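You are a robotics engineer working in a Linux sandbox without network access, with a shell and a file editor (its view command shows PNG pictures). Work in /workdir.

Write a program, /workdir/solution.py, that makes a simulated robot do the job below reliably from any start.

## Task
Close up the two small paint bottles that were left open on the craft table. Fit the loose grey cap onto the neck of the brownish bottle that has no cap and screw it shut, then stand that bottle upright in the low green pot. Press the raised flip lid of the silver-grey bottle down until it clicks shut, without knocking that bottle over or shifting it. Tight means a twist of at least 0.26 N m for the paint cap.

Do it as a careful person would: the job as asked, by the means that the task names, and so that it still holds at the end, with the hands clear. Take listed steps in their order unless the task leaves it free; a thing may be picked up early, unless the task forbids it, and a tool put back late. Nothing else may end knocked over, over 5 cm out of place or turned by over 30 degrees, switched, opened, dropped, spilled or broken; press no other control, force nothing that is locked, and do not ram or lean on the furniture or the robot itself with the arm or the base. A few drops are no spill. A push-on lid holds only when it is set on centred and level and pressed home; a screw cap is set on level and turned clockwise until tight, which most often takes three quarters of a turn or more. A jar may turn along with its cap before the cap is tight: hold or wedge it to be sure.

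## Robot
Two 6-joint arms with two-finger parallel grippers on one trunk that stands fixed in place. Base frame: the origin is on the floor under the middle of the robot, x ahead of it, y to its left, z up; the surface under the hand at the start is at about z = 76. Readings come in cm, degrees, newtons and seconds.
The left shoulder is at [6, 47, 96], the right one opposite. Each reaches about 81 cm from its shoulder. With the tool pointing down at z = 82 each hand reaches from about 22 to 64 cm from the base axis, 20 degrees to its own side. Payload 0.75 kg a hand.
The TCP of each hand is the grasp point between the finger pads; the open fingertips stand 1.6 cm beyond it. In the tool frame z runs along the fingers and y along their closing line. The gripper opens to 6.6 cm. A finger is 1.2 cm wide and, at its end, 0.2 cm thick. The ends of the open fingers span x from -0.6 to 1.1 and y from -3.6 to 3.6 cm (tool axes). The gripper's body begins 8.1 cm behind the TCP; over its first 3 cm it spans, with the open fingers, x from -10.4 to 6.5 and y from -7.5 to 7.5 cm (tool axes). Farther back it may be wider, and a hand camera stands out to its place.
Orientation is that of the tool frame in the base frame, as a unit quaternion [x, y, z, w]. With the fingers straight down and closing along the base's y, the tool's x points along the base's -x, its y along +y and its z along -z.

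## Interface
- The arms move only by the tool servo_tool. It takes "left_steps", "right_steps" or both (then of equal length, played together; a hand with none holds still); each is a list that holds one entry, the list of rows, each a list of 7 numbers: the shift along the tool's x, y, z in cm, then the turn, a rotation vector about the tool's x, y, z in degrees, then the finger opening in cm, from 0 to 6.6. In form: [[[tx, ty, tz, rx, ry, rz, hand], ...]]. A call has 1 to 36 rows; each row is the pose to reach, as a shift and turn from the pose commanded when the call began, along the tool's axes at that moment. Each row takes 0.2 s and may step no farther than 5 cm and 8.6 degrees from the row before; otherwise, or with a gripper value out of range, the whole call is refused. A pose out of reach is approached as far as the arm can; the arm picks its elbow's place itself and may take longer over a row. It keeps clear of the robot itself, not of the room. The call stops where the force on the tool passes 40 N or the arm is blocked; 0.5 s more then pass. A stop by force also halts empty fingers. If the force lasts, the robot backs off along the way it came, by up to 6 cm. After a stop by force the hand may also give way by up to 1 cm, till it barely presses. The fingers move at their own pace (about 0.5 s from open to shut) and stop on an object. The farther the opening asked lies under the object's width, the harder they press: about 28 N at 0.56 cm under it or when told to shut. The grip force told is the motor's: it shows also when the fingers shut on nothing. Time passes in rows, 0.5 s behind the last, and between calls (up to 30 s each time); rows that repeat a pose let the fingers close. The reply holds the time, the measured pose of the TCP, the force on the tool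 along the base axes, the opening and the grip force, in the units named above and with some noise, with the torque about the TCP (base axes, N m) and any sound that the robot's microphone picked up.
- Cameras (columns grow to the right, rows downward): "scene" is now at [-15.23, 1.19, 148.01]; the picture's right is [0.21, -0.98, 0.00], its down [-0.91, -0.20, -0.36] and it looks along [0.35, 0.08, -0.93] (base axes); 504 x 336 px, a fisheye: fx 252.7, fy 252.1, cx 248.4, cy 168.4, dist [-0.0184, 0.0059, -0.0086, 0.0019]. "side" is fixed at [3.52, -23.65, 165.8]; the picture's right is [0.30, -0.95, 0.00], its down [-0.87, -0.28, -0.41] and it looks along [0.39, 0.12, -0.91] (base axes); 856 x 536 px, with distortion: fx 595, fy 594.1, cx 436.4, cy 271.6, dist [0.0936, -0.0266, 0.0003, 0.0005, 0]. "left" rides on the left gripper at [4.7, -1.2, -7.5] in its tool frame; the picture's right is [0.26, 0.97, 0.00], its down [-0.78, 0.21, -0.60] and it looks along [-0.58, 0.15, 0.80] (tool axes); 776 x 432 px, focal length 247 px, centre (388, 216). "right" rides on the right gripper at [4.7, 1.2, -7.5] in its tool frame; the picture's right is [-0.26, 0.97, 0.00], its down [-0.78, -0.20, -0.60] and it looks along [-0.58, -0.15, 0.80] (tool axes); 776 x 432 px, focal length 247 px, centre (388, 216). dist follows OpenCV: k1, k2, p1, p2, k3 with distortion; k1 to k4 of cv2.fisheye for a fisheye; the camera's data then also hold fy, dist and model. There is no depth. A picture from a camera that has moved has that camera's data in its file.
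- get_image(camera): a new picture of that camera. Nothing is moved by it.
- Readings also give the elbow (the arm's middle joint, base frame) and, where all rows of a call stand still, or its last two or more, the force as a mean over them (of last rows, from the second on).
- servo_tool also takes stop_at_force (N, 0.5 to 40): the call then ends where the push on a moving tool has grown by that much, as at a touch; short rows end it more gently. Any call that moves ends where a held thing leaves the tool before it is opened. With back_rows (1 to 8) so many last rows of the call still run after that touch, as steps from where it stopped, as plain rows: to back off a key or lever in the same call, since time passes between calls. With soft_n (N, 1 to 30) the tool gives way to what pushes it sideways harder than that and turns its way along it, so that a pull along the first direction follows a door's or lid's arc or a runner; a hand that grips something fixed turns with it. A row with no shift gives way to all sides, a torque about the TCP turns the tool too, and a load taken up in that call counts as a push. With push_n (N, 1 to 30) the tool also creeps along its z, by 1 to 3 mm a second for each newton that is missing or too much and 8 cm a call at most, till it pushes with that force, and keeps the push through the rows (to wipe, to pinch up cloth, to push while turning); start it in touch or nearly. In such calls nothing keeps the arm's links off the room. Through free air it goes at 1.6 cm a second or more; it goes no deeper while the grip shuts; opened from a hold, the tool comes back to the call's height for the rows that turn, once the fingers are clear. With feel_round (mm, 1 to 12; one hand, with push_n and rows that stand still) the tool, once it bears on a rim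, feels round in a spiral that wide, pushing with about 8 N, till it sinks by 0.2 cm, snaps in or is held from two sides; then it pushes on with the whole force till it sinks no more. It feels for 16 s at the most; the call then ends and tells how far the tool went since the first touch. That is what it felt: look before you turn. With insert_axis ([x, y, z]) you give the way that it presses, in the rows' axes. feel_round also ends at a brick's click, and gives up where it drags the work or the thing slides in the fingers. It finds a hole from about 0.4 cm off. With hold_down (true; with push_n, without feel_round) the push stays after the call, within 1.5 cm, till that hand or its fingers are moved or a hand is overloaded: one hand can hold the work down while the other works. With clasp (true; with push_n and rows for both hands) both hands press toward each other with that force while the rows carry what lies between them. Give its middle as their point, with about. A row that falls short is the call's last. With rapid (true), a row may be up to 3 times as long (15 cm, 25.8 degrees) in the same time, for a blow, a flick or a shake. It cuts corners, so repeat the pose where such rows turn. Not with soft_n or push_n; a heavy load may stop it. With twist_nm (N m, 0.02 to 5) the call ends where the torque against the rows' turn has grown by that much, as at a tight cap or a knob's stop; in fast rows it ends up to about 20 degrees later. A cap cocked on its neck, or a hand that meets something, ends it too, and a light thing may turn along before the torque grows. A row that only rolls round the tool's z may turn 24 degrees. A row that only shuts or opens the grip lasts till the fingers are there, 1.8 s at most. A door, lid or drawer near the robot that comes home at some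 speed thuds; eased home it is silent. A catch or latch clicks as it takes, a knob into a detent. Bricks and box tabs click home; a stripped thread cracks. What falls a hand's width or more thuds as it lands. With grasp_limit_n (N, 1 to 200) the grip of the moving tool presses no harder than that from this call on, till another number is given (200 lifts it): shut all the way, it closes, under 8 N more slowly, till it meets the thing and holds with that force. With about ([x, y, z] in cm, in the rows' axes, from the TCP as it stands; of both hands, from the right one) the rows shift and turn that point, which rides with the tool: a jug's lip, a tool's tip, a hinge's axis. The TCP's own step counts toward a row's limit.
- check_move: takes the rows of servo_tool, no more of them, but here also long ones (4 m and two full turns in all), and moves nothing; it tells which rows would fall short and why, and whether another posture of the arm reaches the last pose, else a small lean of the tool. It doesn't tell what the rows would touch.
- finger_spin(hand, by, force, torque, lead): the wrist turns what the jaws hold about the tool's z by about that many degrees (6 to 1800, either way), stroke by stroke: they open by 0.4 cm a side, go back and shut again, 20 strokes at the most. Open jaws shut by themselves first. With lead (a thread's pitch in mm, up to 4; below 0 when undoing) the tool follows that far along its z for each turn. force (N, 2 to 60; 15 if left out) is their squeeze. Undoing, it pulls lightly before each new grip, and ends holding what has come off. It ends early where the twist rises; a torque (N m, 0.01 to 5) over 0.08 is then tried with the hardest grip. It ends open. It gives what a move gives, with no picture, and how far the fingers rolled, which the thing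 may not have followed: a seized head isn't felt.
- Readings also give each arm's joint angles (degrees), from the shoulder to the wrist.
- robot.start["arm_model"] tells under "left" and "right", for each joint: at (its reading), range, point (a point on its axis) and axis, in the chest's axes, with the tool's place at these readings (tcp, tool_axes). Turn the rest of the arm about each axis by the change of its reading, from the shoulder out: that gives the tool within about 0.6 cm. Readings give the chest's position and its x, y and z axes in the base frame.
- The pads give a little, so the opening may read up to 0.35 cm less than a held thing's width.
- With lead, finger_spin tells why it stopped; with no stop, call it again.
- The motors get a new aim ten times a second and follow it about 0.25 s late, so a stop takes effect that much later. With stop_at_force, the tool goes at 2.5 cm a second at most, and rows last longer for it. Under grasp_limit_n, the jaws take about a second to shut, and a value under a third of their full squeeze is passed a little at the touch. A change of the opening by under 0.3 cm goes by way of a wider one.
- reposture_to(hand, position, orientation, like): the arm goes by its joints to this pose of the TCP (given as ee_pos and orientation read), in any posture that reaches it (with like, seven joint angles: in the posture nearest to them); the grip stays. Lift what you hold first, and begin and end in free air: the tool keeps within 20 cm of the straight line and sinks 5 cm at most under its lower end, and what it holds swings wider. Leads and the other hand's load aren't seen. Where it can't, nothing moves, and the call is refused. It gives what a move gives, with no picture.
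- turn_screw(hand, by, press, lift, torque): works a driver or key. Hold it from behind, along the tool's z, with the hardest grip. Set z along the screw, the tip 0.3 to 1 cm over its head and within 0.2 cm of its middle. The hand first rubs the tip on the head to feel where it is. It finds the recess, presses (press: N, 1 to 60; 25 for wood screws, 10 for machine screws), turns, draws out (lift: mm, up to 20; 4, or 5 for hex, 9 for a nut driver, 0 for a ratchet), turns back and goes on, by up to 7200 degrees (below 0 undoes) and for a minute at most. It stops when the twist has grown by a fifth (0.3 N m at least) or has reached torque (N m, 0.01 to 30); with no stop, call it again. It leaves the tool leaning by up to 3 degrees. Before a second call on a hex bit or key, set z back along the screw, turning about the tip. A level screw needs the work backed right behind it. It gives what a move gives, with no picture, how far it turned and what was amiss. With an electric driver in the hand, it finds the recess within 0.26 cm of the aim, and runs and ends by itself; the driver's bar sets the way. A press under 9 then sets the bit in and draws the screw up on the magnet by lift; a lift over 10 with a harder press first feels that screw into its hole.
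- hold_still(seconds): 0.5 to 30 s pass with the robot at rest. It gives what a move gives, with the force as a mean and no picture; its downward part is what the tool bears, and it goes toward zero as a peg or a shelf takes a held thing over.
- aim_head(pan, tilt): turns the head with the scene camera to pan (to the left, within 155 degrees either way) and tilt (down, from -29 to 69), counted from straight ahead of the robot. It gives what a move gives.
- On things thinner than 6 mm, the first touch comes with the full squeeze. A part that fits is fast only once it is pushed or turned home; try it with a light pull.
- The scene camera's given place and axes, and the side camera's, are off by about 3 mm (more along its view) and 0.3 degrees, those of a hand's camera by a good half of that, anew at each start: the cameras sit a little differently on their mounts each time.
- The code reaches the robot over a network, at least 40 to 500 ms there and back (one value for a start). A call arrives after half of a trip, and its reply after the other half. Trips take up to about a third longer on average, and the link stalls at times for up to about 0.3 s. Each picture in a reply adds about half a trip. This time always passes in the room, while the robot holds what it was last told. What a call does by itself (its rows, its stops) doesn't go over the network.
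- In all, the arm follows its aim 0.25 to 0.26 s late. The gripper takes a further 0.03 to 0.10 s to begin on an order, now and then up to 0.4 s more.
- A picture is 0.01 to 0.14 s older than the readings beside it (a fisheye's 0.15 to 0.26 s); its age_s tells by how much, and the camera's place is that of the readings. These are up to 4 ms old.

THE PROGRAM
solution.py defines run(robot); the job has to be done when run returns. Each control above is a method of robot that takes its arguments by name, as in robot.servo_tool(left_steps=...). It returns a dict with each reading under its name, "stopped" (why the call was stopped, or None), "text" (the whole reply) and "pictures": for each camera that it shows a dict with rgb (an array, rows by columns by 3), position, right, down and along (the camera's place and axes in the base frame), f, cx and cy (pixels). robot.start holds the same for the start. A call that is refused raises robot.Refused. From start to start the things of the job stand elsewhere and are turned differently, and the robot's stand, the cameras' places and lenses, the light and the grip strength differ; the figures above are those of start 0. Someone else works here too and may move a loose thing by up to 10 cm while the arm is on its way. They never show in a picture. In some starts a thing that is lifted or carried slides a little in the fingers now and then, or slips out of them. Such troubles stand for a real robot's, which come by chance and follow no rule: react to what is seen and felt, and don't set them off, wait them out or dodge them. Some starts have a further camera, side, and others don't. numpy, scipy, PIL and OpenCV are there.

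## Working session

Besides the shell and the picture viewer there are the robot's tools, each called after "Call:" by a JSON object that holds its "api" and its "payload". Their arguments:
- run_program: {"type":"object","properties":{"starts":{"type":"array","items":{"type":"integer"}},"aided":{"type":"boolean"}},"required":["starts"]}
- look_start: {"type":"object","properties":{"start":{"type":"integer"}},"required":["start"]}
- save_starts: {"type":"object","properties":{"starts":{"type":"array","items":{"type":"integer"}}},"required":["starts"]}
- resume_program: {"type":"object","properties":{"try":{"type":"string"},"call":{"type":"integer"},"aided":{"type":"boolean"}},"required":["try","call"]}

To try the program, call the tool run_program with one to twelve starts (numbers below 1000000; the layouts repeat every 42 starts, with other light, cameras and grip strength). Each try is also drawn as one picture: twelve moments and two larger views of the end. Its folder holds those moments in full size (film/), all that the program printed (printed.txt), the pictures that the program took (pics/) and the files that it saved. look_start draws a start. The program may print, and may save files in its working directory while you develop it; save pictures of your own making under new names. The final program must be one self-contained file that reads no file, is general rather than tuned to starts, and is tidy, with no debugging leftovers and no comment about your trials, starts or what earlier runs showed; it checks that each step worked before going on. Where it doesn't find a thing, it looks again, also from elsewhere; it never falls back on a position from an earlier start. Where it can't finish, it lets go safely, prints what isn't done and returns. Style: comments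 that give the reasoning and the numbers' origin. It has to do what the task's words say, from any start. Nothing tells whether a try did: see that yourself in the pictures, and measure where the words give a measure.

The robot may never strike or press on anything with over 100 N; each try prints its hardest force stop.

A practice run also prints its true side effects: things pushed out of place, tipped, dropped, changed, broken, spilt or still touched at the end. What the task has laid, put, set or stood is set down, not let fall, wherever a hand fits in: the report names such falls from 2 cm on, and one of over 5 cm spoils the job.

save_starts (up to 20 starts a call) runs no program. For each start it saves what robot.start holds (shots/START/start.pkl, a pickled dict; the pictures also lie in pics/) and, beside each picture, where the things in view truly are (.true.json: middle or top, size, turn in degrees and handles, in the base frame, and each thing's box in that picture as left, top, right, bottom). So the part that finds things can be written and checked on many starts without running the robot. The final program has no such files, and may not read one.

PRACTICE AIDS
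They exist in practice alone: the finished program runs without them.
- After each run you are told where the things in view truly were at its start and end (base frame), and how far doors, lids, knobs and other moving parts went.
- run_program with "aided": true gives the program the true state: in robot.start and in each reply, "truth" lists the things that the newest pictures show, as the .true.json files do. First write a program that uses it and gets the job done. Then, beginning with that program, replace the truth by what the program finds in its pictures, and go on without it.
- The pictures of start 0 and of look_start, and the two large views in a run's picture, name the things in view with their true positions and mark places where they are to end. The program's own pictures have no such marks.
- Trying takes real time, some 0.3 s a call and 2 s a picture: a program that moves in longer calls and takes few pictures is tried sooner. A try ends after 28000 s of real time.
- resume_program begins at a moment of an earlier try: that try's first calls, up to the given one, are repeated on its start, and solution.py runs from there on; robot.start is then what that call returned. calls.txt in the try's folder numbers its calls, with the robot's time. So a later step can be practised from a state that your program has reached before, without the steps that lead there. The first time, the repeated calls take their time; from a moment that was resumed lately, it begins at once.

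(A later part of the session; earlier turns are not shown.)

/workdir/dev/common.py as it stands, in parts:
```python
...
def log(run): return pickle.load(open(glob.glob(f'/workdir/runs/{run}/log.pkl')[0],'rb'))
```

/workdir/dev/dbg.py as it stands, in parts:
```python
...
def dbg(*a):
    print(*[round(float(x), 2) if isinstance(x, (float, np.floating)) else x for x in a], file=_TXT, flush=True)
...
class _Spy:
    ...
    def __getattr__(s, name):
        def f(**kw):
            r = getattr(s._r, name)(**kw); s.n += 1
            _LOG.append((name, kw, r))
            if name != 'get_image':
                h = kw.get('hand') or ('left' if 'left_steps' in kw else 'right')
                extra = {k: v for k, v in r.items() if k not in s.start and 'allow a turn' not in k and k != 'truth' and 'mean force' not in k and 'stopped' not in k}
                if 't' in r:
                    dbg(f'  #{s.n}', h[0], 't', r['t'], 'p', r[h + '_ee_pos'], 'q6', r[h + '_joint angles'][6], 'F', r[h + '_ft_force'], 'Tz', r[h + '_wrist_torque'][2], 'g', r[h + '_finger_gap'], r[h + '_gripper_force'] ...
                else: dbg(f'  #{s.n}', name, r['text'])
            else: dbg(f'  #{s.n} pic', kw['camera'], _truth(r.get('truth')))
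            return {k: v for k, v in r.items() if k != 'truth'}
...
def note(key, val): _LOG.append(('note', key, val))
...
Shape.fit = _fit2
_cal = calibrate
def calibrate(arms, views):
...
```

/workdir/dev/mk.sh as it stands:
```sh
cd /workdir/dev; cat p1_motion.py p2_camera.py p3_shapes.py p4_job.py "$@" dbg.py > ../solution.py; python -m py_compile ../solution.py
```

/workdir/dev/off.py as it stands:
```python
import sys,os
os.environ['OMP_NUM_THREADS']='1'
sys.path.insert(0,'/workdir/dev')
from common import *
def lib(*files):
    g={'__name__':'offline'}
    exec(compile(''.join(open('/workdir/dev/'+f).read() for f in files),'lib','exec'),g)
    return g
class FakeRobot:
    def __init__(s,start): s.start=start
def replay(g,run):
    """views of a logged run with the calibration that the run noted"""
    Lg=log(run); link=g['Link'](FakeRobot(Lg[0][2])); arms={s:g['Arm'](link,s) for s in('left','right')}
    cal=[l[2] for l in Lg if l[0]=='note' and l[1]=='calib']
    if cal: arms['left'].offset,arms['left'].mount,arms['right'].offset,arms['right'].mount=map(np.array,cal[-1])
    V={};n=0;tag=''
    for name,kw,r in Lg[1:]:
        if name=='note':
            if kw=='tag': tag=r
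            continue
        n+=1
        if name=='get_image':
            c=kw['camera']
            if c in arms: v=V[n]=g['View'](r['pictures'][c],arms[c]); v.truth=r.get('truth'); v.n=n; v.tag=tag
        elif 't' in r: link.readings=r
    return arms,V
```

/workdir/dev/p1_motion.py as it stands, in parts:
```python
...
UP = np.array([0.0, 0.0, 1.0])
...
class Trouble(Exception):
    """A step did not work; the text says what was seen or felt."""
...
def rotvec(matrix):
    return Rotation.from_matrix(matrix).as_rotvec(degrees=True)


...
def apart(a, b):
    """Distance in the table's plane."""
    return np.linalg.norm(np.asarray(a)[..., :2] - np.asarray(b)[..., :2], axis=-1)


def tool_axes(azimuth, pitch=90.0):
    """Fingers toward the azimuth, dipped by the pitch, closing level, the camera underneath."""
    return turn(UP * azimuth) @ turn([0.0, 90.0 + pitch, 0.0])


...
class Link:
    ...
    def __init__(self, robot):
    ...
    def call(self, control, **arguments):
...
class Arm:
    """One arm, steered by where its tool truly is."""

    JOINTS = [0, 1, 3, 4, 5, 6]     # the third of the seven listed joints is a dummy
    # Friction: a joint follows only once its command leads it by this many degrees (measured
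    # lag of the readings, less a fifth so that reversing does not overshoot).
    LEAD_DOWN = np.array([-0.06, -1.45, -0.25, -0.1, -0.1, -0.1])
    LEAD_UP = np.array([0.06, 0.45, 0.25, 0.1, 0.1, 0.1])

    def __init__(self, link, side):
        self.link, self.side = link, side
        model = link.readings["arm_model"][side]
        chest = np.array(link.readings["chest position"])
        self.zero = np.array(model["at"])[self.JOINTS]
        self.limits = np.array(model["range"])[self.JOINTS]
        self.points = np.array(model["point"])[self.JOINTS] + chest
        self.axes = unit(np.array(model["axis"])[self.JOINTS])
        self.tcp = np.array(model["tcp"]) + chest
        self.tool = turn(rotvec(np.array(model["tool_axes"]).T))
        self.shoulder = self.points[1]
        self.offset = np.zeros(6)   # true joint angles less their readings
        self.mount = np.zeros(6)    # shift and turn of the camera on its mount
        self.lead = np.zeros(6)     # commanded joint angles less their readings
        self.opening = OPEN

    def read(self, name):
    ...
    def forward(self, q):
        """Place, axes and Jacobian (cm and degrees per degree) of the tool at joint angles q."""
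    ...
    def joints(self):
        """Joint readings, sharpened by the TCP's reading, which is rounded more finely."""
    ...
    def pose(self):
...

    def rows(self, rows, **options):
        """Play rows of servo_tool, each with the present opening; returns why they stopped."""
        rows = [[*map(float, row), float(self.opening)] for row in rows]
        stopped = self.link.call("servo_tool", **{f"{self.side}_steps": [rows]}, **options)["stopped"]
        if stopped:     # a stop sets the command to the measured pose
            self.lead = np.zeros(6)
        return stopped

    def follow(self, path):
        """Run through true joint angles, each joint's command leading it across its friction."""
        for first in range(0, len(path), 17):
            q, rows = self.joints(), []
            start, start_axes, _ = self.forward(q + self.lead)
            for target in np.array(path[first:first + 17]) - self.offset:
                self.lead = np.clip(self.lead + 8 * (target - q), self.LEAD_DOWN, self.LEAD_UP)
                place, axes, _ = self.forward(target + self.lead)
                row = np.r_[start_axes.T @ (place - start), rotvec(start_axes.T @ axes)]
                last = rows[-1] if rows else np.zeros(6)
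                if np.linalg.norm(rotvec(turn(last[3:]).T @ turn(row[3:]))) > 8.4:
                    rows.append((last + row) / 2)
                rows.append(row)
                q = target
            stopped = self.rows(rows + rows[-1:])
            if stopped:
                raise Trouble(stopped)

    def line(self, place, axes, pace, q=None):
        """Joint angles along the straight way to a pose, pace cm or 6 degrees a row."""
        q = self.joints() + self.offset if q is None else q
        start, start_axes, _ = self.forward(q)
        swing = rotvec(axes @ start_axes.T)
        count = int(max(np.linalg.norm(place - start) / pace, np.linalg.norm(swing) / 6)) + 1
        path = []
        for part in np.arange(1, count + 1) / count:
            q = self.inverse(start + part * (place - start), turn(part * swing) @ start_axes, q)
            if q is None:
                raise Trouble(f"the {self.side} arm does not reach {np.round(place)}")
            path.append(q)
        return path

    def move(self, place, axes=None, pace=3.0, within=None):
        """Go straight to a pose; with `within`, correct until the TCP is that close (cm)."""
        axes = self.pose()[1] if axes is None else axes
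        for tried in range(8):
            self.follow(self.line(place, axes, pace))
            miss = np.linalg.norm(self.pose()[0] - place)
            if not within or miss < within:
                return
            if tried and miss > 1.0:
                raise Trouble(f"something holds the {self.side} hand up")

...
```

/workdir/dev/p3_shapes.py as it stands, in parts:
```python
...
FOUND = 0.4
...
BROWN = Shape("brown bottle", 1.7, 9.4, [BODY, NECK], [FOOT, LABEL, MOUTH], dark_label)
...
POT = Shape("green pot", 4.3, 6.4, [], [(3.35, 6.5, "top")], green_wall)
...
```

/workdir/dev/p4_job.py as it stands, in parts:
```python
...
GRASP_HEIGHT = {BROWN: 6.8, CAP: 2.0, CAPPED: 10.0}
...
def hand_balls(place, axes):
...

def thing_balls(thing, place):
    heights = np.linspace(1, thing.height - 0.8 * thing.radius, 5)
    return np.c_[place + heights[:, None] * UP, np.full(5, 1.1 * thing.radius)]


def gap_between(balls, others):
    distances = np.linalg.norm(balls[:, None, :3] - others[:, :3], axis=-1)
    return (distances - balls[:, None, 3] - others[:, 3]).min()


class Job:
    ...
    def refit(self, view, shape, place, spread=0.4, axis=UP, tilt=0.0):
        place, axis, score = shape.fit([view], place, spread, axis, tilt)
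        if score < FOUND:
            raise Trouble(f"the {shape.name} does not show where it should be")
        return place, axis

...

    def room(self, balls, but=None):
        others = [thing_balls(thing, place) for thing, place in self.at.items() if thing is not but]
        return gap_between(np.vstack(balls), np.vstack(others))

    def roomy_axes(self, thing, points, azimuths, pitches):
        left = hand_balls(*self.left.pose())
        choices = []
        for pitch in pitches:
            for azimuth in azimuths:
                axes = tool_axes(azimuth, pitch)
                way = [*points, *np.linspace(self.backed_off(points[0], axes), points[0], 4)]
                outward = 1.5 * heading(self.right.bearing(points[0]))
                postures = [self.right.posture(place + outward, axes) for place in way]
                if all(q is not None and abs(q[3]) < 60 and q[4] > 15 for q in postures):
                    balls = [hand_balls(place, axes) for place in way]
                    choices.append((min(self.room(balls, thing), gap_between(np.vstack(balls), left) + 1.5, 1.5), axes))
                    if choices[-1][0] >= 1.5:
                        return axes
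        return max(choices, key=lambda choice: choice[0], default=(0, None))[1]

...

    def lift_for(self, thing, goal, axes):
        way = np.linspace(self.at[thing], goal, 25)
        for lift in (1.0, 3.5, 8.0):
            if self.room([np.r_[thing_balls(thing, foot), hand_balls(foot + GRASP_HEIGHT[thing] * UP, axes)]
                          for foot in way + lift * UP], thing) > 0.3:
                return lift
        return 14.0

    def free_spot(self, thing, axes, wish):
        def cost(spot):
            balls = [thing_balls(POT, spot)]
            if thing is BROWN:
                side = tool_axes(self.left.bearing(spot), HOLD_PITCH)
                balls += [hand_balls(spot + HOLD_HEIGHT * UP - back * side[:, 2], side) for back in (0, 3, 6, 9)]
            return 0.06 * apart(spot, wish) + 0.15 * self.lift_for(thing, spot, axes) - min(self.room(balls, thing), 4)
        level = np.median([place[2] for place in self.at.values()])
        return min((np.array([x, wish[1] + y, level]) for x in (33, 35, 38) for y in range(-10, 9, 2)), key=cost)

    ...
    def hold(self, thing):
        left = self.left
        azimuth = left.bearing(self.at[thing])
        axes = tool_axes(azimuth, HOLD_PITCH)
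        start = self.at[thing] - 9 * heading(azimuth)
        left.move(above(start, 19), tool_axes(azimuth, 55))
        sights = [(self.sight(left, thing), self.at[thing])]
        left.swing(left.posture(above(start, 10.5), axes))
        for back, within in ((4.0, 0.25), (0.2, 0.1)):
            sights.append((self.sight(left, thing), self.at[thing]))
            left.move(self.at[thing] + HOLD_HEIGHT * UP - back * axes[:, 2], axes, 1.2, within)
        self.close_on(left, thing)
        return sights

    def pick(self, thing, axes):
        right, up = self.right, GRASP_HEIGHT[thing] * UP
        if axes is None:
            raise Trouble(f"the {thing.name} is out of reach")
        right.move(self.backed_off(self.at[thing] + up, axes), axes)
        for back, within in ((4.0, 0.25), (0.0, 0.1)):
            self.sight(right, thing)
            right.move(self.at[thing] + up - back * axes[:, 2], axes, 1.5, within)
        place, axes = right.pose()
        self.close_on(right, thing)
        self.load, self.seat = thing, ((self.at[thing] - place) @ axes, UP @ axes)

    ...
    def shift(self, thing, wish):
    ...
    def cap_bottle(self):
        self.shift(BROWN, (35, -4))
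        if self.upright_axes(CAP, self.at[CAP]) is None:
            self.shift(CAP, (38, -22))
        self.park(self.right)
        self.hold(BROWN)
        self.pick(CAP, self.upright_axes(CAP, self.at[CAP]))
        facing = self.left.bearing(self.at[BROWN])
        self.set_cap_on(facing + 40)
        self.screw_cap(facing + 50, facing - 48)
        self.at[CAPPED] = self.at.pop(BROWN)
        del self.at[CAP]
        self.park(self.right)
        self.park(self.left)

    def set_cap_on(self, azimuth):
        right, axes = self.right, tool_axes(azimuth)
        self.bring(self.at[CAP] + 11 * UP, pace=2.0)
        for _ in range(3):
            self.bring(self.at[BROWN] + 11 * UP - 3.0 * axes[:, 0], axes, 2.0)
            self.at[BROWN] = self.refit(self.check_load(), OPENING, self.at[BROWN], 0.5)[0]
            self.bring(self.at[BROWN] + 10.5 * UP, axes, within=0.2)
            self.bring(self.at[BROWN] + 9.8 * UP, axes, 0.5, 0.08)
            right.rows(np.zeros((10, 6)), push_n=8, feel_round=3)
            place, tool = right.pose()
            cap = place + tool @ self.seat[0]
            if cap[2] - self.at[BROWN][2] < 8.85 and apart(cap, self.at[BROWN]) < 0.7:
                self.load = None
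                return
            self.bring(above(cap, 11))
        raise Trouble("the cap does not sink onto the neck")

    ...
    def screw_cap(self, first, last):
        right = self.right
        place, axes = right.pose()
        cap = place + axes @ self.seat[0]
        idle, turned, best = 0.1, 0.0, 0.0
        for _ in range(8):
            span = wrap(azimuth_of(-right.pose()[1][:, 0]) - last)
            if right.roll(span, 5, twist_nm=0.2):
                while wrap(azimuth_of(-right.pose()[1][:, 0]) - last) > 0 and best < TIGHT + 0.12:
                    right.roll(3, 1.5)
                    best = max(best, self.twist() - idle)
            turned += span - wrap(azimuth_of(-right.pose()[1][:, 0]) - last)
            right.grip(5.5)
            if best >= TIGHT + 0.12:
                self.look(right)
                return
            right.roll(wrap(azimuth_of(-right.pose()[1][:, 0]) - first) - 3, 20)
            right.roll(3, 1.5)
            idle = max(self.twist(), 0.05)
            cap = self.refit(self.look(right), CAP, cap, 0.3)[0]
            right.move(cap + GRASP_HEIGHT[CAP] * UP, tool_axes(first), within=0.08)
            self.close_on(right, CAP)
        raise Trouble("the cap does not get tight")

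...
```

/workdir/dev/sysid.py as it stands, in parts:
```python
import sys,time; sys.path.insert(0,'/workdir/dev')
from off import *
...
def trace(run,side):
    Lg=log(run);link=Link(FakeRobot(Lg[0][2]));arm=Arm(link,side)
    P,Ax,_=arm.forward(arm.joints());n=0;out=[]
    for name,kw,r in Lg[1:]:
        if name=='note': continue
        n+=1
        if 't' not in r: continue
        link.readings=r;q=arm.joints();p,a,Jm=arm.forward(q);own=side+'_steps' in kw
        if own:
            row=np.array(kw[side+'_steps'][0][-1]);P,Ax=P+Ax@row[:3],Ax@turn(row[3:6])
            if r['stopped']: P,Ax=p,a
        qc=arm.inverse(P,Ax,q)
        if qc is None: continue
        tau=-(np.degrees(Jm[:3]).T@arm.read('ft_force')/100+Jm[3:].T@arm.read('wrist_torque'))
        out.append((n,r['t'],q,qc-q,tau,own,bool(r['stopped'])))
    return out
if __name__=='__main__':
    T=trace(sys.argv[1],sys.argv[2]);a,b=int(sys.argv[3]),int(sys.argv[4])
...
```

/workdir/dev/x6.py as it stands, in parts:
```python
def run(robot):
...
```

View /tmp/m.png

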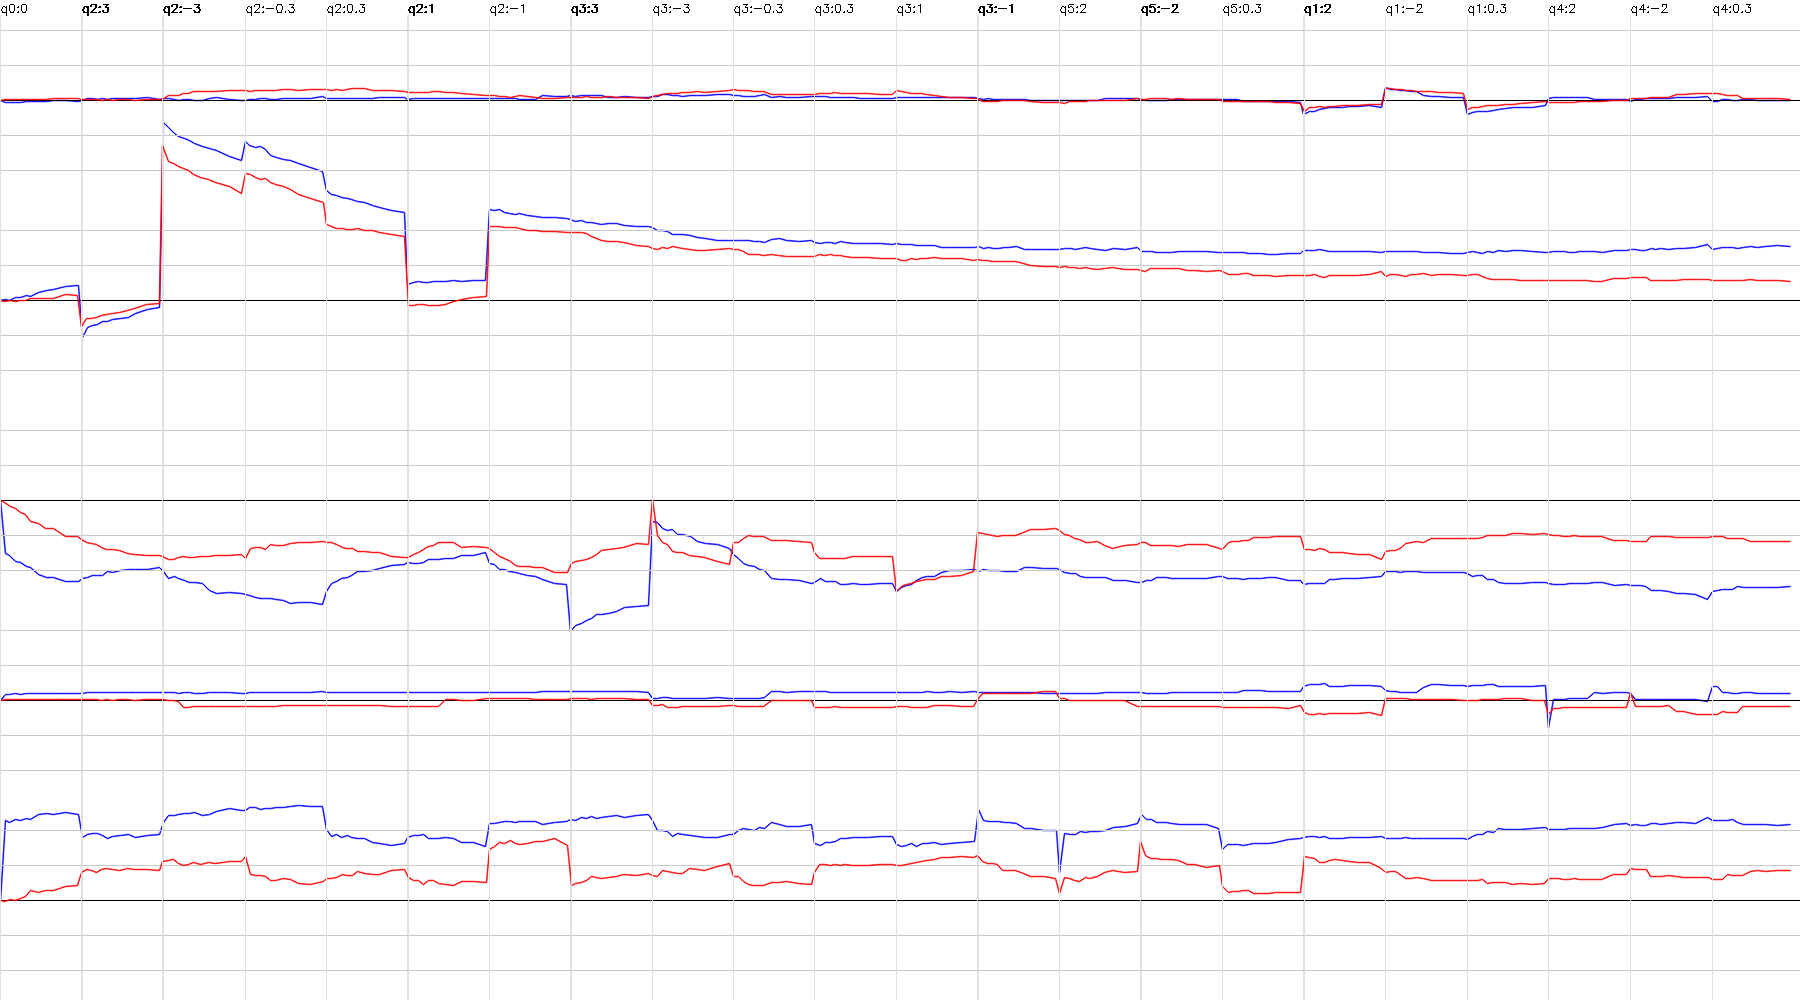

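```bash
cd /workdir && cat > /tmp/i.py <<'E'
import sys; sys.path.insert(0,'/workdir/dev')
s=open('/workdir/dev/sysid.py').read().replace("P,Ax,_=arm.forward(arm.joints());","P,Ax,_=arm.forward(arm.joints());Ax=tool_axes(0);").replace("__main__","x")
exec(s)
for run in('013_start0','013_start1'):
  for side in('right','left'):
    T=trace(run,side);D=[]
    for a,b in zip(T,T[1:]):
        if b[6] and b[5]: break
        if b[5]: D.append((b[2],b[2]-a[2],b[3]))
    for j in (0,1,2,3,4):
        for sg in(1,-1):
            x=np.array([(q[1],e[j]) for q,d,e in D if d[j]*sg>2]);x=x[np.argsort(x[:,0])]
            if j in(1,2): print(run[-1],side[0],j+1,sg,' '.join(f'{a:.0f}:{b:.1f}' for a,b in x))
            elif run[-1]=='0' and side=='right': print(j+1,sg,np.percentile(x[:,1],[20,50,80]))
E
python /tmp/i.py
```

```text
1 1 [-0.12 -0.04  0.01]
1 -1 [-0.33 -0.23 -0.12]
0 r 2 1 -22:1.0 -2:0.7 10:0.6 11:0.2 15:0.3 19:0.7 23:0.4 25:0.7 30:0.1 30:0.4 31:0.5 35:0.6 36:0.1 40:0.1 42:0.4
0 r 2 -1 -32:-0.2 -17:-0.7 -17:-0.9 -7:-1.1 -3:-1.5 8:-0.4 17:-1.8 21:-1.8 25:-1.8 26:-1.4 38:-2.1
0 r 3 1 -32:0.8 -17:0.3 -17:0.7 -7:0.6 -3:0.7 17:0.2 21:0.1 26:0.8 31:0.2 38:0.1
0 r 3 -1 -22:-0.3 8:-0.1 10:-0.5 11:0.2 15:-0.1 23:-0.3 25:-0.3 30:0.2 30:-1.0 36:-0.3 40:-0.4 42:-1.1
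4 1 [0.23 0.4  0.65]
4 -1 [-0.16  0.06  0.3 ]
5 1 [-0.55 -0.5  -0.21]
5 -1 [-0.85 -0.76 -0.69]
0 l 2 1 -6:1.1 12:0.7 19:1.5 21:0.7 32:1.7 35:0.1 35:1.9 37:0.4 42:1.3 43:0.5 45:1.8 46:1.4 50:1.6
0 l 2 -1 -19:-0.4 -19:-0.0 -19:0.3 -12:-1.0 10:-0.1 17:-0.5 32:0.0 33:-2.8 35:-0.2 40:0.2 41:-0.2 44:-0.4
0 l 3 1 -19:1.0 -19:0.6 -19:0.4 -12:1.3 32:-0.1 32:0.1 33:2.6 35:0.1 35:-0.0 41:0.0 44:0.0
0 l 3 -1 10:-0.6 12:0.3 17:-0.6 19:-0.6 21:0.0 35:0.8 37:0.2 40:0.6 42:-1.0 45:-1.1 46:-1.0 50:-1.0
1 r 2 1 -22:0.6 -2:0.3 11:0.2 15:0.3 21:0.2 27:0.4 29:0.3 30:-0.0 34:0.4 35:0.3 36:-0.2 39:0.3 39:0.2 43:-0.6
1 r 2 -1 -31:0.8 -18:-0.6 -17:-0.7 -7:-1.1 -3:-1.5 8:0.1 15:-1.7 20:-1.8 26:-1.5 29:-1.9 29:-1.9
1 r 3 1 -31:0.4 -18:0.2 -17:0.3 -7:0.7 -3:0.6 15:0.5 20:0.1 26:1.3 29:-0.1 34:0.2 38:0.2
1 r 3 -1 -22:-0.3 8:-0.0 11:-0.1 15:-0.3 21:-0.3 27:-0.6 29:-0.5 30:-0.2 36:0.2 39:-0.4 43:0.5
1 l 2 1 -6:0.8 12:0.4 12:1.4 21:0.6 31:1.2 32:1.8 34:0.6 38:0.0 42:1.2 42:0.5 42:1.7 46:1.0 47:1.4
1 l 2 -1 -20:-0.1 -19:-0.6 -12:-0.7 9:-0.5 31:-0.3 33:-2.3 40:-0.5
1 l 3 1 -20:0.5 -19:0.8 -12:0.6 31:-0.0 31:-0.1 32:-0.1 33:1.3 40:0.0 42:-0.5
1 l 3 -1 9:-0.5 12:0.0 12:-0.5 21:-0.2 34:-0.7 38:0.3 41:0.9 42:-0.9 42:-0.7 46:-1.0 47:-0.7
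```

```bash
cd /workdir && python - <<'E'
s=open('dev/p1_motion.py').read()
a=s.index('    # Friction: a joint'); b=s.index('    def __init__(self, link, side)')
s=s[:a]+'''    # Friction: a joint follows only once its command leads it by about this many degrees
    # (half the dead band between command and reading, rounded down against overshoot).
    LEAD = np.array([0.08, 0.9, 0.35, 0.1, 0.1, 0.1])

'''+s[b:]
s=s.replace("        self.lead = np.zeros(6)     # commanded joint angles less their readings\n","")
a=s.index('    def rows(self'); b=s.index('    def line(')
s=s[:a]+'''    def rows(self, rows, **options):
        """Play rows of servo_tool, each with the present opening; returns why they stopped."""
        rows = [[*map(float, row), float(self.opening)] for row in rows]
        return self.link.call("servo_tool", **{f"{self.side}_steps": [rows]}, **options)["stopped"]

    def follow(self, path):
        """Run through true joint angles, each joint's command leading it across its friction.

        The lead is taken back at the end, for under a standing lead the joints creep on.
        """
        for part in np.array_split(np.array(path) - self.offset, len(path) // 28 + 1):
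            q, lead, aims = self.joints(), np.zeros(6), []
            start, start_axes, _ = self.forward(q)
            for target in part:
                lead = np.clip(lead + 8 * (target - q), -self.LEAD, self.LEAD)
                aims.append(target + lead)
                q = target
            poses = map(self.forward, aims + 2 * aims[-1:] + [q])
            stopped = self.rows([np.r_[(place - start) @ start_axes, rotvec(start_axes.T @ axes)]
                                 for place, axes, _ in poses])
            if stopped:
                raise Trouble(stopped)

'''+s[b:]
s=s.replace("for tried in range(8)","for tried in range(5)")
open('dev/p1_motion.py','w').write(s)

s=open('dev/p4_job.py').read()
a=s.index('def thing_balls'); b=s.index('def gap_between')
s=s[:a]+s[b:]
a=s.index('    def room(self'); b=s.index('    def roomy_axes')
s=s[:a]+'''    def room(self, balls, but):
        balls = np.vstack(balls)
        return min(((np.hypot(np.maximum(apart(balls, foot) - thing.radius, 0),
                              np.maximum(balls[:, 2] - foot[2] - thing.height, 0)) - balls[:, 3]).min()
                    for thing, foot in self.at.items() if thing is not but), default=np.inf)

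'''+s[b:]
a=s.index('    def lift_for(self'); b=s.index('    def free_spot')
s=s[:a]+'''    def lift_for(self, thing, goal, axes):
        way = np.linspace(self.at[thing], goal, 25)
        lift = 1.0 + max([other.height + 0.5 for other, foot in self.at.items() if other is not thing
                          and apart(way, foot).min() < thing.radius + other.radius + 0.8], default=0)
        while self.room([hand_balls(foot + (lift + GRASP_HEIGHT[thing]) * UP, axes) for foot in way], thing) < 0.5:
            lift += 1
        return lift

'''+s[b:]
s=s.replace("balls = [thing_balls(POT, spot)]","balls = [np.r_[spot + height * UP, 4.5] for height in (2, 12)]")
s=s.replace("self.shift(BROWN, (35, -4))","self.shift(BROWN, (35, -9))").replace("range(-10, 9, 2)","range(-6, 13, 2)")
s=s.replace("(0.2, 0.1))","(0.2, 0.15))").replace("(0.0, 0.1))","(0.0, 0.15))").replace("0.5, 0.08)","0.5, 0.12)").replace("within=0.08","within=0.12").replace("(4.0, 0.25)","(4.0, 0.4)")
s=s.replace("if score < FOUND:","if score < 0.3:")
open('dev/p4_job.py','w').write(s)
s=open('dev/dbg.py').read()
s=s.replace("_cal = calibrate","""_follow = Arm.follow
def _follow2(s, path):
    p0 = s.pose()[0]; _follow(s, path); p = s.forward(path[-1])[0]
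    note('miss', (s.side, p - p0, s.pose()[0] - p, path[-1], s.joints() + s.offset - path[-1]))
Arm.follow = _follow2
_cal = calibrate""")
s=s.replace("'t', r['t'], 'p'","'p'").replace("(r['stopped'] or '')[:110]","(r['stopped'] or '')[28:100]")
open('dev/dbg.py','w').write(s)
E
sh dev/mk.sh
cat > dev/miss.py <<'E'
import sys; sys.path.insert(0,'/workdir/dev')
from off import *
for run in sys.argv[1:]:
    on=False;print('\n==',run,end='')
    for l in log(run):
        if l[0]!='note': continue
        if l[1]=='tag':
            on=l[2] not in('park','find')
            if on: print('\n'+l[2],end=': ')
        if l[1]=='miss' and on:
            d,m=np.linalg.norm(l[2][1]),np.linalg.norm(l[2][2])
            if 'last' not in dir() or abs(d-last)>.01: print(f' |{d:.1f}>',end='')
            print(f' {m*10:.1f}',end='');last=m
E
```

```text
(no output)
```

Call:
{"api": "run_program", "payload": {"starts": [2,3,4,5], "aided": true}}

```text
start 2: the program ran to its end; ended at 350 s after 175 calls; force stops 0; side effects: none; picture: runs/015_start2/film.png
truly, at the start (base frame, cm): stone taupe paint bottle middle [44.5, -6.0, 80.7], turned 158.0 degrees; water pot top [41.2, -39.5, 76.4], turned 23.0 degrees; silver bottle flip lid middle [48.2, 3.6, 87.2], turned to 70.0 degrees (shut 0.0, open 150.0); paint cap middle [47.0, 4.0, 84.9], turned 180.0 degrees; silver paint bottle middle [47.0, 4.0, 80.7], turned 180.0 degrees; stone taupe bottle flip lid middle [47.0, -22.0, 78.0], turned to -0.0 degrees (shut 0.0, open 150.0); paint cap middle [47.0, -22.0, 76.8], turned 180.0 degrees; water pot middle [41.2, -39.5, 79.2], turned 23.0 degrees; flat paintbrush middle [57.8, -14.7, 77.2], turned 0.0 degrees; clay heart middle [64.4, -6.6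, 77.4], turned 180.0 degrees; tea biscuit middle [67.5, 23.8, 79.2], turned 177.0 degrees; grape middle [69.1, 19.1, 78.5], turned 180.0 degrees; tea biscuit middle [68.2, 22.2, 79.0], turned 177.0 degrees; grape middle [70.4, 18.3, 79.9], turned 180.0 degrees; grape middle [71.7, 16.6, 80.7], turned 180.0 degrees; grape middle [72.5, 19.2, 82.2], turned 180.0 degrees
truly, at the end (base frame, cm): stone taupe paint bottle middle [41.4, -39.7, 81.1], turned 155.0 degrees; water pot top [41.2, -39.5, 76.4], turned 23.0 degrees; silver bottle flip lid middle [47.0, 4.1, 86.0], turned to -0.0 degrees (shut 0.0, open 150.0); stone taupe bottle flip lid middle [41.4, -39.7, 86.4], turned to -0.0 degrees (shut 0.0, open 150.0); paint cap middle [41.4, -39.7, 85.3], turned 162.0 degrees; water pot middle [41.2, -39.5, 79.2], turned 23.0 degrees; paint cap middle [47.0, 4.0, 84.9], turned 180.0 degrees; red paint dish middle [45.0, -58.0, 77.3], turned 180.0 degrees; silver paint bottle middle [47.0, 4.0, 80.7], turned 180.0 degrees; fine paintbrush middle [33.0, -68.3, 76.4], turned -89.0 degrees; blue paint dish middle [45.0, -66.5, 77.3], turned 180.0 degrees; wide paintbrush middle [37.0, -68.3, 76.4], turned -89.0 degrees; blank canvas middle [63.0, -51.0, 76.8], turned -92.0 degrees; flat paintbrush middle [57.8, -14.7, 77.2], turned 0.0 degrees; tea biscuit middle [67.5, 23.8, 79.2], turned 177.0 degrees; tea biscuit middle [68.2, 22.2, 79.0], turned 177.0 degrees
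truly, parts that move: silver bottle flip lid turns from 0 (shut) to 150 (open) degrees: 70 at the start, -0 to 70 on the way, -0 at the end; stone taupe bottle flip lid turns from 0 (shut) to 150 (open) degrees: -0 at the start, -0 to 0.6 on the way, -0 at the end; ivory bottle flip lid turns from 0 (shut) to 150 (open) degrees: -0 at the start, -0 to -0 on the way, -0 at the end; raw sienna bottle flip lid turns from 0 (shut) to 150 (open) degrees: 0 at the start, 0 to 0 on the way, 0 at the end; snow white bottle flip lid turns from 0 (shut) to 150 (open) degrees: -0 at the start, -0 to -0 on the way, -0 at the end

start 3: the program ran to its end; ended at 371 s after 187 calls; force stops 0; side effects: none; picture: runs/015_start3/film.png
truly, at the start (base frame, cm): stone taupe paint bottle middle [44.6, -11.0, 80.7], turned -145.0 degrees; water pot top [39.9, -39.0, 76.4], turned 36.0 degrees; silver bottle flip lid middle [48.2, 3.6, 87.2], turned to 70.0 degrees (shut 0.0, open 150.0); paint cap middle [47.0, 4.0, 84.9], turned 180.0 degrees; water pot middle [39.9, -39.0, 79.2], turned 36.0 degrees; silver paint bottle middle [47.0, 4.0, 80.7], turned -180.0 degrees; stone taupe bottle flip lid middle [47.0, -22.0, 78.0], turned to -0.0 degrees (shut 0.0, open 150.0); paint cap middle [47.0, -22.0, 76.8], turned 180.0 degrees; flat paintbrush middle [57.9, -14.7, 77.2], turned 0.0 degrees; red paint dish middle [45.0, -58.0, 77.3], turned 180.0 degrees; blank canvas middle [63.0, -51.0, 76.8], turned -92.0 degrees
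truly, at the end (base frame, cm): stone taupe paint bottle middle [39.9, -38.9, 81.1], turned -164.0 degrees; water pot top [39.9, -39.0, 76.4], turned 36.0 degrees; silver bottle flip lid middle [46.9, 4.0, 86.0], turned to -0.0 degrees (shut 0.0, open 150.0); stone taupe bottle flip lid middle [39.8, -38.9, 86.4], turned to -0.0 degrees (shut 0.0, open 150.0); paint cap middle [39.9, -38.9, 85.3], turned 147.0 degrees; water pot middle [39.9, -39.0, 79.2], turned 36.0 degrees; paint cap middle [46.9, 4.0, 84.9], turned -180.0 degrees; red paint dish middle [45.0, -58.0, 77.3], turned 180.0 degrees; silver paint bottle middle [46.9, 4.0, 80.7], turned -180.0 degrees; fine paintbrush middle [33.0, -68.3, 76.4], turned -89.0 degrees; blue paint dish middle [45.0, -66.5, 77.3], turned 180.0 degrees; wide paintbrush middle [37.0, -68.3, 76.4], turned -89.0 degrees; blank canvas middle [63.0, -51.0, 76.8], turned -92.0 degrees; flat paintbrush middle [57.9, -14.7, 77.2], turned 0.0 degrees; tea biscuit middle [67.4, 23.8, 79.2], turned 177.0 degrees; tea biscuit middle [68.1, 22.3, 79.0], turned 177.0 degrees
truly, parts that move: silver bottle flip lid turns from 0 (shut) to 150 (open) degrees: 70 at the start, -0 to 70 on the way, -0 at the end; stone taupe bottle flip lid turns from 0 (shut) to 150 (open) degrees: -0 at the start, -0 to 0.1 on the way, -0 at the end; ivory bottle flip lid turns from 0 (shut) to 150 (open) degrees: -0 at the start, -0 to -0 on the way, -0 at the end; raw sienna bottle flip lid turns from 0 (shut) to 150 (open) degrees: 0 at the start, 0 to 0 on the way, 0 at the end; snow white bottle flip lid turns from 0 (shut) to 150 (open) degrees: -0 at the start, -0 to -0 on the way, -0 at the end

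start 4: the program ran to its end; ended at 377 s after 191 calls; force stops 0; side effects: none; picture: runs/015_start4/film.png
truly, at the start (base frame, cm): stone taupe paint bottle middle [46.9, -9.8, 80.7], turned 20.0 degrees; water pot top [39.1, -40.8, 76.4], turned -29.0 degrees; silver bottle flip lid middle [48.2, -1.4, 87.2], turned to 70.0 degrees (shut 0.0, open 150.0); water pot middle [39.1, -40.8, 79.2], turned -29.0 degrees; paint cap middle [47.0, -1.0, 84.9], turned 180.0 degrees; stone taupe bottle flip lid middle [47.0, -27.0, 78.0], turned to -0.0 degrees (shut 0.0, open 150.0); paint cap middle [47.0, -27.0, 76.8], turned 180.0 degrees; silver paint bottle middle [47.0, -1.0, 80.7], turned 180.0 degrees; flat paintbrush middle [57.8, -19.7, 77.2], turned 0.0 degrees; red paint dish middle [45.0, -63.0, 77.3], turned 180.0 degrees; blank canvas middle [63.0, -56.0, 76.8], turned -92.0 degrees; clay flower middle [69.9, -21.9, 78.9], turned 180.0 degrees; clay heart middle [64.4, -11.6, 77.4], turned 180.0 degrees; blue paint dish middle [45.0, -71.5, 77.3], turned 180.0 degrees
truly, at the end (base frame, cm): stone taupe paint bottle middle [39.5, -40.9, 81.1], turned -4.0 degrees; water pot top [39.1, -40.8, 76.4], turned -29.0 degrees; silver bottle flip lid middle [47.1, -0.9, 86.0], turned to -0.0 degrees (shut 0.0, open 150.0); stone taupe bottle flip lid middle [39.5, -40.9, 86.4], turned to -0.0 degrees (shut 0.0, open 150.0); paint cap middle [39.5, -40.9, 85.3], turned 141.0 degrees; water pot middle [39.1, -40.8, 79.2], turned -29.0 degrees; red paint dish middle [45.0, -63.0, 77.3], turned 180.0 degrees; paint cap middle [47.1, -0.9, 84.9], turned 180.0 degrees; flat paintbrush middle [57.8, -19.7, 77.2], turned 0.0 degrees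; silver paint bottle middle [47.1, -0.9, 80.7], turned 180.0 degrees; blank canvas middle [63.0, -56.0, 76.8], turned -92.0 degrees; fine paintbrush middle [33.0, -73.3, 76.4], turned -89.0 degrees; blue paint dish middle [45.0, -71.5, 77.3], turned 180.0 degrees; wide paintbrush middle [37.0, -73.3, 76.4], turned -89.0 degrees; tea biscuit middle [67.5, 18.8, 79.2], turned 177.0 degrees; tea biscuit middle [68.2, 17.2, 79.0], turned 177.0 degrees
truly, parts that move: silver bottle flip lid turns from 0 (shut) to 150 (open) degrees: 70 at the start, -0 to 70 on the way, -0 at the end; stone taupe bottle flip lid turns from 0 (shut) to 150 (open) degrees: -0 at the start, -0 to 0.1 on the way, -0 at the end; ivory bottle flip lid turns from 0 (shut) to 150 (open) degrees: -0 at the start, -0 to -0 on the way, -0 at the end; raw sienna bottle flip lid turns from 0 (shut) to 150 (open) degrees: 0 at the start, 0 to 0 on the way, 0 at the end; snow white bottle flip lid turns from 0 (shut) to 150 (open) degrees: -0 at the start, -0 to -0 on the way, -0 at the end

start 5: the program ran to its end; ended at 359 s after 181 calls; force stops 0; side effects: none; picture: runs/015_start5/film.png
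truly, at the start (base frame, cm): stone taupe paint bottle middle [45.7, -6.4, 80.7], turned 168.0 degrees; water pot top [42.6, -42.3, 76.4], turned -62.0 degrees; silver bottle flip lid middle [48.2, 3.6, 87.2], turned to 70.0 degrees (shut 0.0, open 150.0); stone taupe bottle flip lid middle [47.0, -22.0, 78.0], turned to -0.0 degrees (shut 0.0, open 150.0); paint cap middle [47.0, -22.0, 76.8], turned 180.0 degrees; paint cap middle [47.0, 4.0, 84.9], turned 180.0 degrees; water pot middle [42.6, -42.3, 79.2], turned -62.0 degrees; silver paint bottle middle [47.0, 4.0, 80.7], turned -180.0 degrees; flat paintbrush middle [57.9, -14.7, 77.2], turned 0.0 degrees; clay heart middle [64.4, -6.6, 77.4], turned 180.0 degrees; clay flower middle [69.9, -16.9, 78.9], turned -180.0 degrees; red paint dish middle [45.0, -58.0, 77.3], turned 180.0 degrees; blank canvas middle [63.0, -51.0, 76.8], turned -92.0 degrees
truly, at the end (base frame, cm): stone taupe paint bottle middle [42.7, -41.1, 81.1], turned 159.0 degrees; water pot top [42.6, -42.3, 76.4], turned -62.0 degrees; silver bottle flip lid middle [47.1, 4.1, 86.0], turned to -0.0 degrees (shut 0.0, open 150.0); stone taupe bottle flip lid middle [42.7, -41.1, 86.4], turned to -0.0 degrees (shut 0.0, open 150.0); paint cap middle [42.7, -41.1, 85.3], turned 162.0 degrees; water pot middle [42.6, -42.3, 79.2], turned -62.0 degrees; paint cap middle [47.1, 4.0, 84.9], turned 180.0 degrees; red paint dish middle [45.0, -58.0, 77.3], turned 180.0 degrees; silver paint bottle middle [47.1, 4.0, 80.7], turned 180.0 degrees; fine paintbrush middle [33.0, -68.3, 76.4], turned -89.0 degrees; blue paint dish middle [45.0, -66.5, 77.3], turned 180.0 degrees; wide paintbrush middle [37.0, -68.3, 76.4], turned -89.0 degrees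; blank canvas middle [63.0, -51.0, 76.8], turned -92.0 degrees; flat paintbrush middle [57.9, -14.7, 77.2], turned 0.0 degrees; tea biscuit middle [67.4, 23.8, 79.2], turned 177.0 degrees; tea biscuit middle [68.1, 22.3, 79.0], turned 177.0 degrees
truly, parts that move: silver bottle flip lid turns from 0 (shut) to 150 (open) degrees: 70 at the start, -0 to 70 on the way, -0 at the end; stone taupe bottle flip lid turns from 0 (shut) to 150 (open) degrees: -0 at the start, -0 to 1.3 on the way, -0 at the end; raw sienna bottle flip lid turns from 0 (shut) to 150 (open) degrees: 0 at the start, 0 to 0 on the way, 0 at the end; snow white bottle flip lid turns from 0 (shut) to 150 (open) degrees: -0 at the start, -0 to -0 on the way, -0 at the end; golden yellow bottle flip lid turns from 0 (shut) to 150 (open) degrees: 0 at the start, 0 to 0 on the way, 0 at the end
```

```bash
cd /workdir; python dev/miss.py 015_start2 015_start3; echo; grep -H '!!' runs/015*/dbg.txt | cut -c1-220
```

```text
== 015_start2
cap_bottle: 
shift: 
pick:  |31.5> 8.6 |6.1> 0.7 |3.8> 0.6 |1.0> 6.4 0.4 |10.2> 4.2
put_down:  |0.6> 1.6 |0.6> 0.9 |0.7> 2.9 |10.7> 3.7
hold:  |27.5> 7.5 |7.8> 3.7 |6.2> 4.4 1.7 |3.7> 4.0 0.6
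pick:  |22.9> 7.4 |10.3> 2.3 |3.9> 1.5
set_cap_on:  |10.9> 4.6 |15.6> 3.1 |3.2> 1.7 |0.5> 3.1 1.2 0.4
screw_cap:  |0.2> 1.7 3.4 2.2 1.0 |0.1> 1.4 1.0 0.3
stand_in_pot: 
pick:  |29.8> 6.8 |2.2> 0.7 |4.0> 2.1 0.6 |8.0> 5.6 |31.5> 2.0 |0.4> 2.7 1.3
put_down:  |6.9> 1.2 |0.4> 0.4 |0.7> 0.5 |6.1> 1.5
shut_lid: 
hold:  |19.6> 4.9 |8.0> 5.8 |6.6> 6.1 2.1 |3.7> 2.2 2.0 0.9 |37.0> 8.8 |10.1> 2.0 |3.7> 1.4 |3.5> 6.3 0.6 |0.9> 1.0 |0.4> 2.0 |3.3> 1.4 |6.5> 4.1
== 015_start3
cap_bottle: 
shift: 
pick:  |26.6> 4.0 |6.6> 1.9 |3.9> 1.9 1.6 1.4 |0.9> 6.4 2.9 3.8 2.2 |10.1> 3.5
put_down:  |0.4> 5.4 1.7 |0.4> 2.1 1.9 0.6 |0.7> 2.5 |10.8> 4.4
hold:  |27.5> 4.8 |8.1> 3.1 |6.0> 2.7 |4.2> 1.9 0.8
pick:  |22.7> 6.1 |10.2> 1.3 |3.9> 1.4
set_cap_on:  |10.9> 7.2 |14.8> 4.1 |3.7> 4.4 0.7 |0.7> 4.8 1.0
screw_cap:  |0.4> 2.5 0.8 |0.2> 2.2 2.0 2.6 2.8 1.6 |0.4> 2.6 2.2 3.0 0.5
stand_in_pot: 
pick:  |29.8> 5.1 |2.5> 1.6 |4.0> 1.8 1.9 1.3 |8.0> 8.5 |31.2> 2.4 |0.4> 0.6
put_down:  |6.8> 1.6 |0.5> 0.5 |0.6> 1.9 |6.1> 0.7
shut_lid: 
hold:  |19.8> 6.0 |8.0> 2.9 |6.5> 2.1 |3.7> 1.0 |36.8> 7.9 |10.1> 2.1 |3.9> 1.5 |3.5> 8.9 0.8 |0.9> 2.1 |2.8> 1.3 |6.6> 2.1
```

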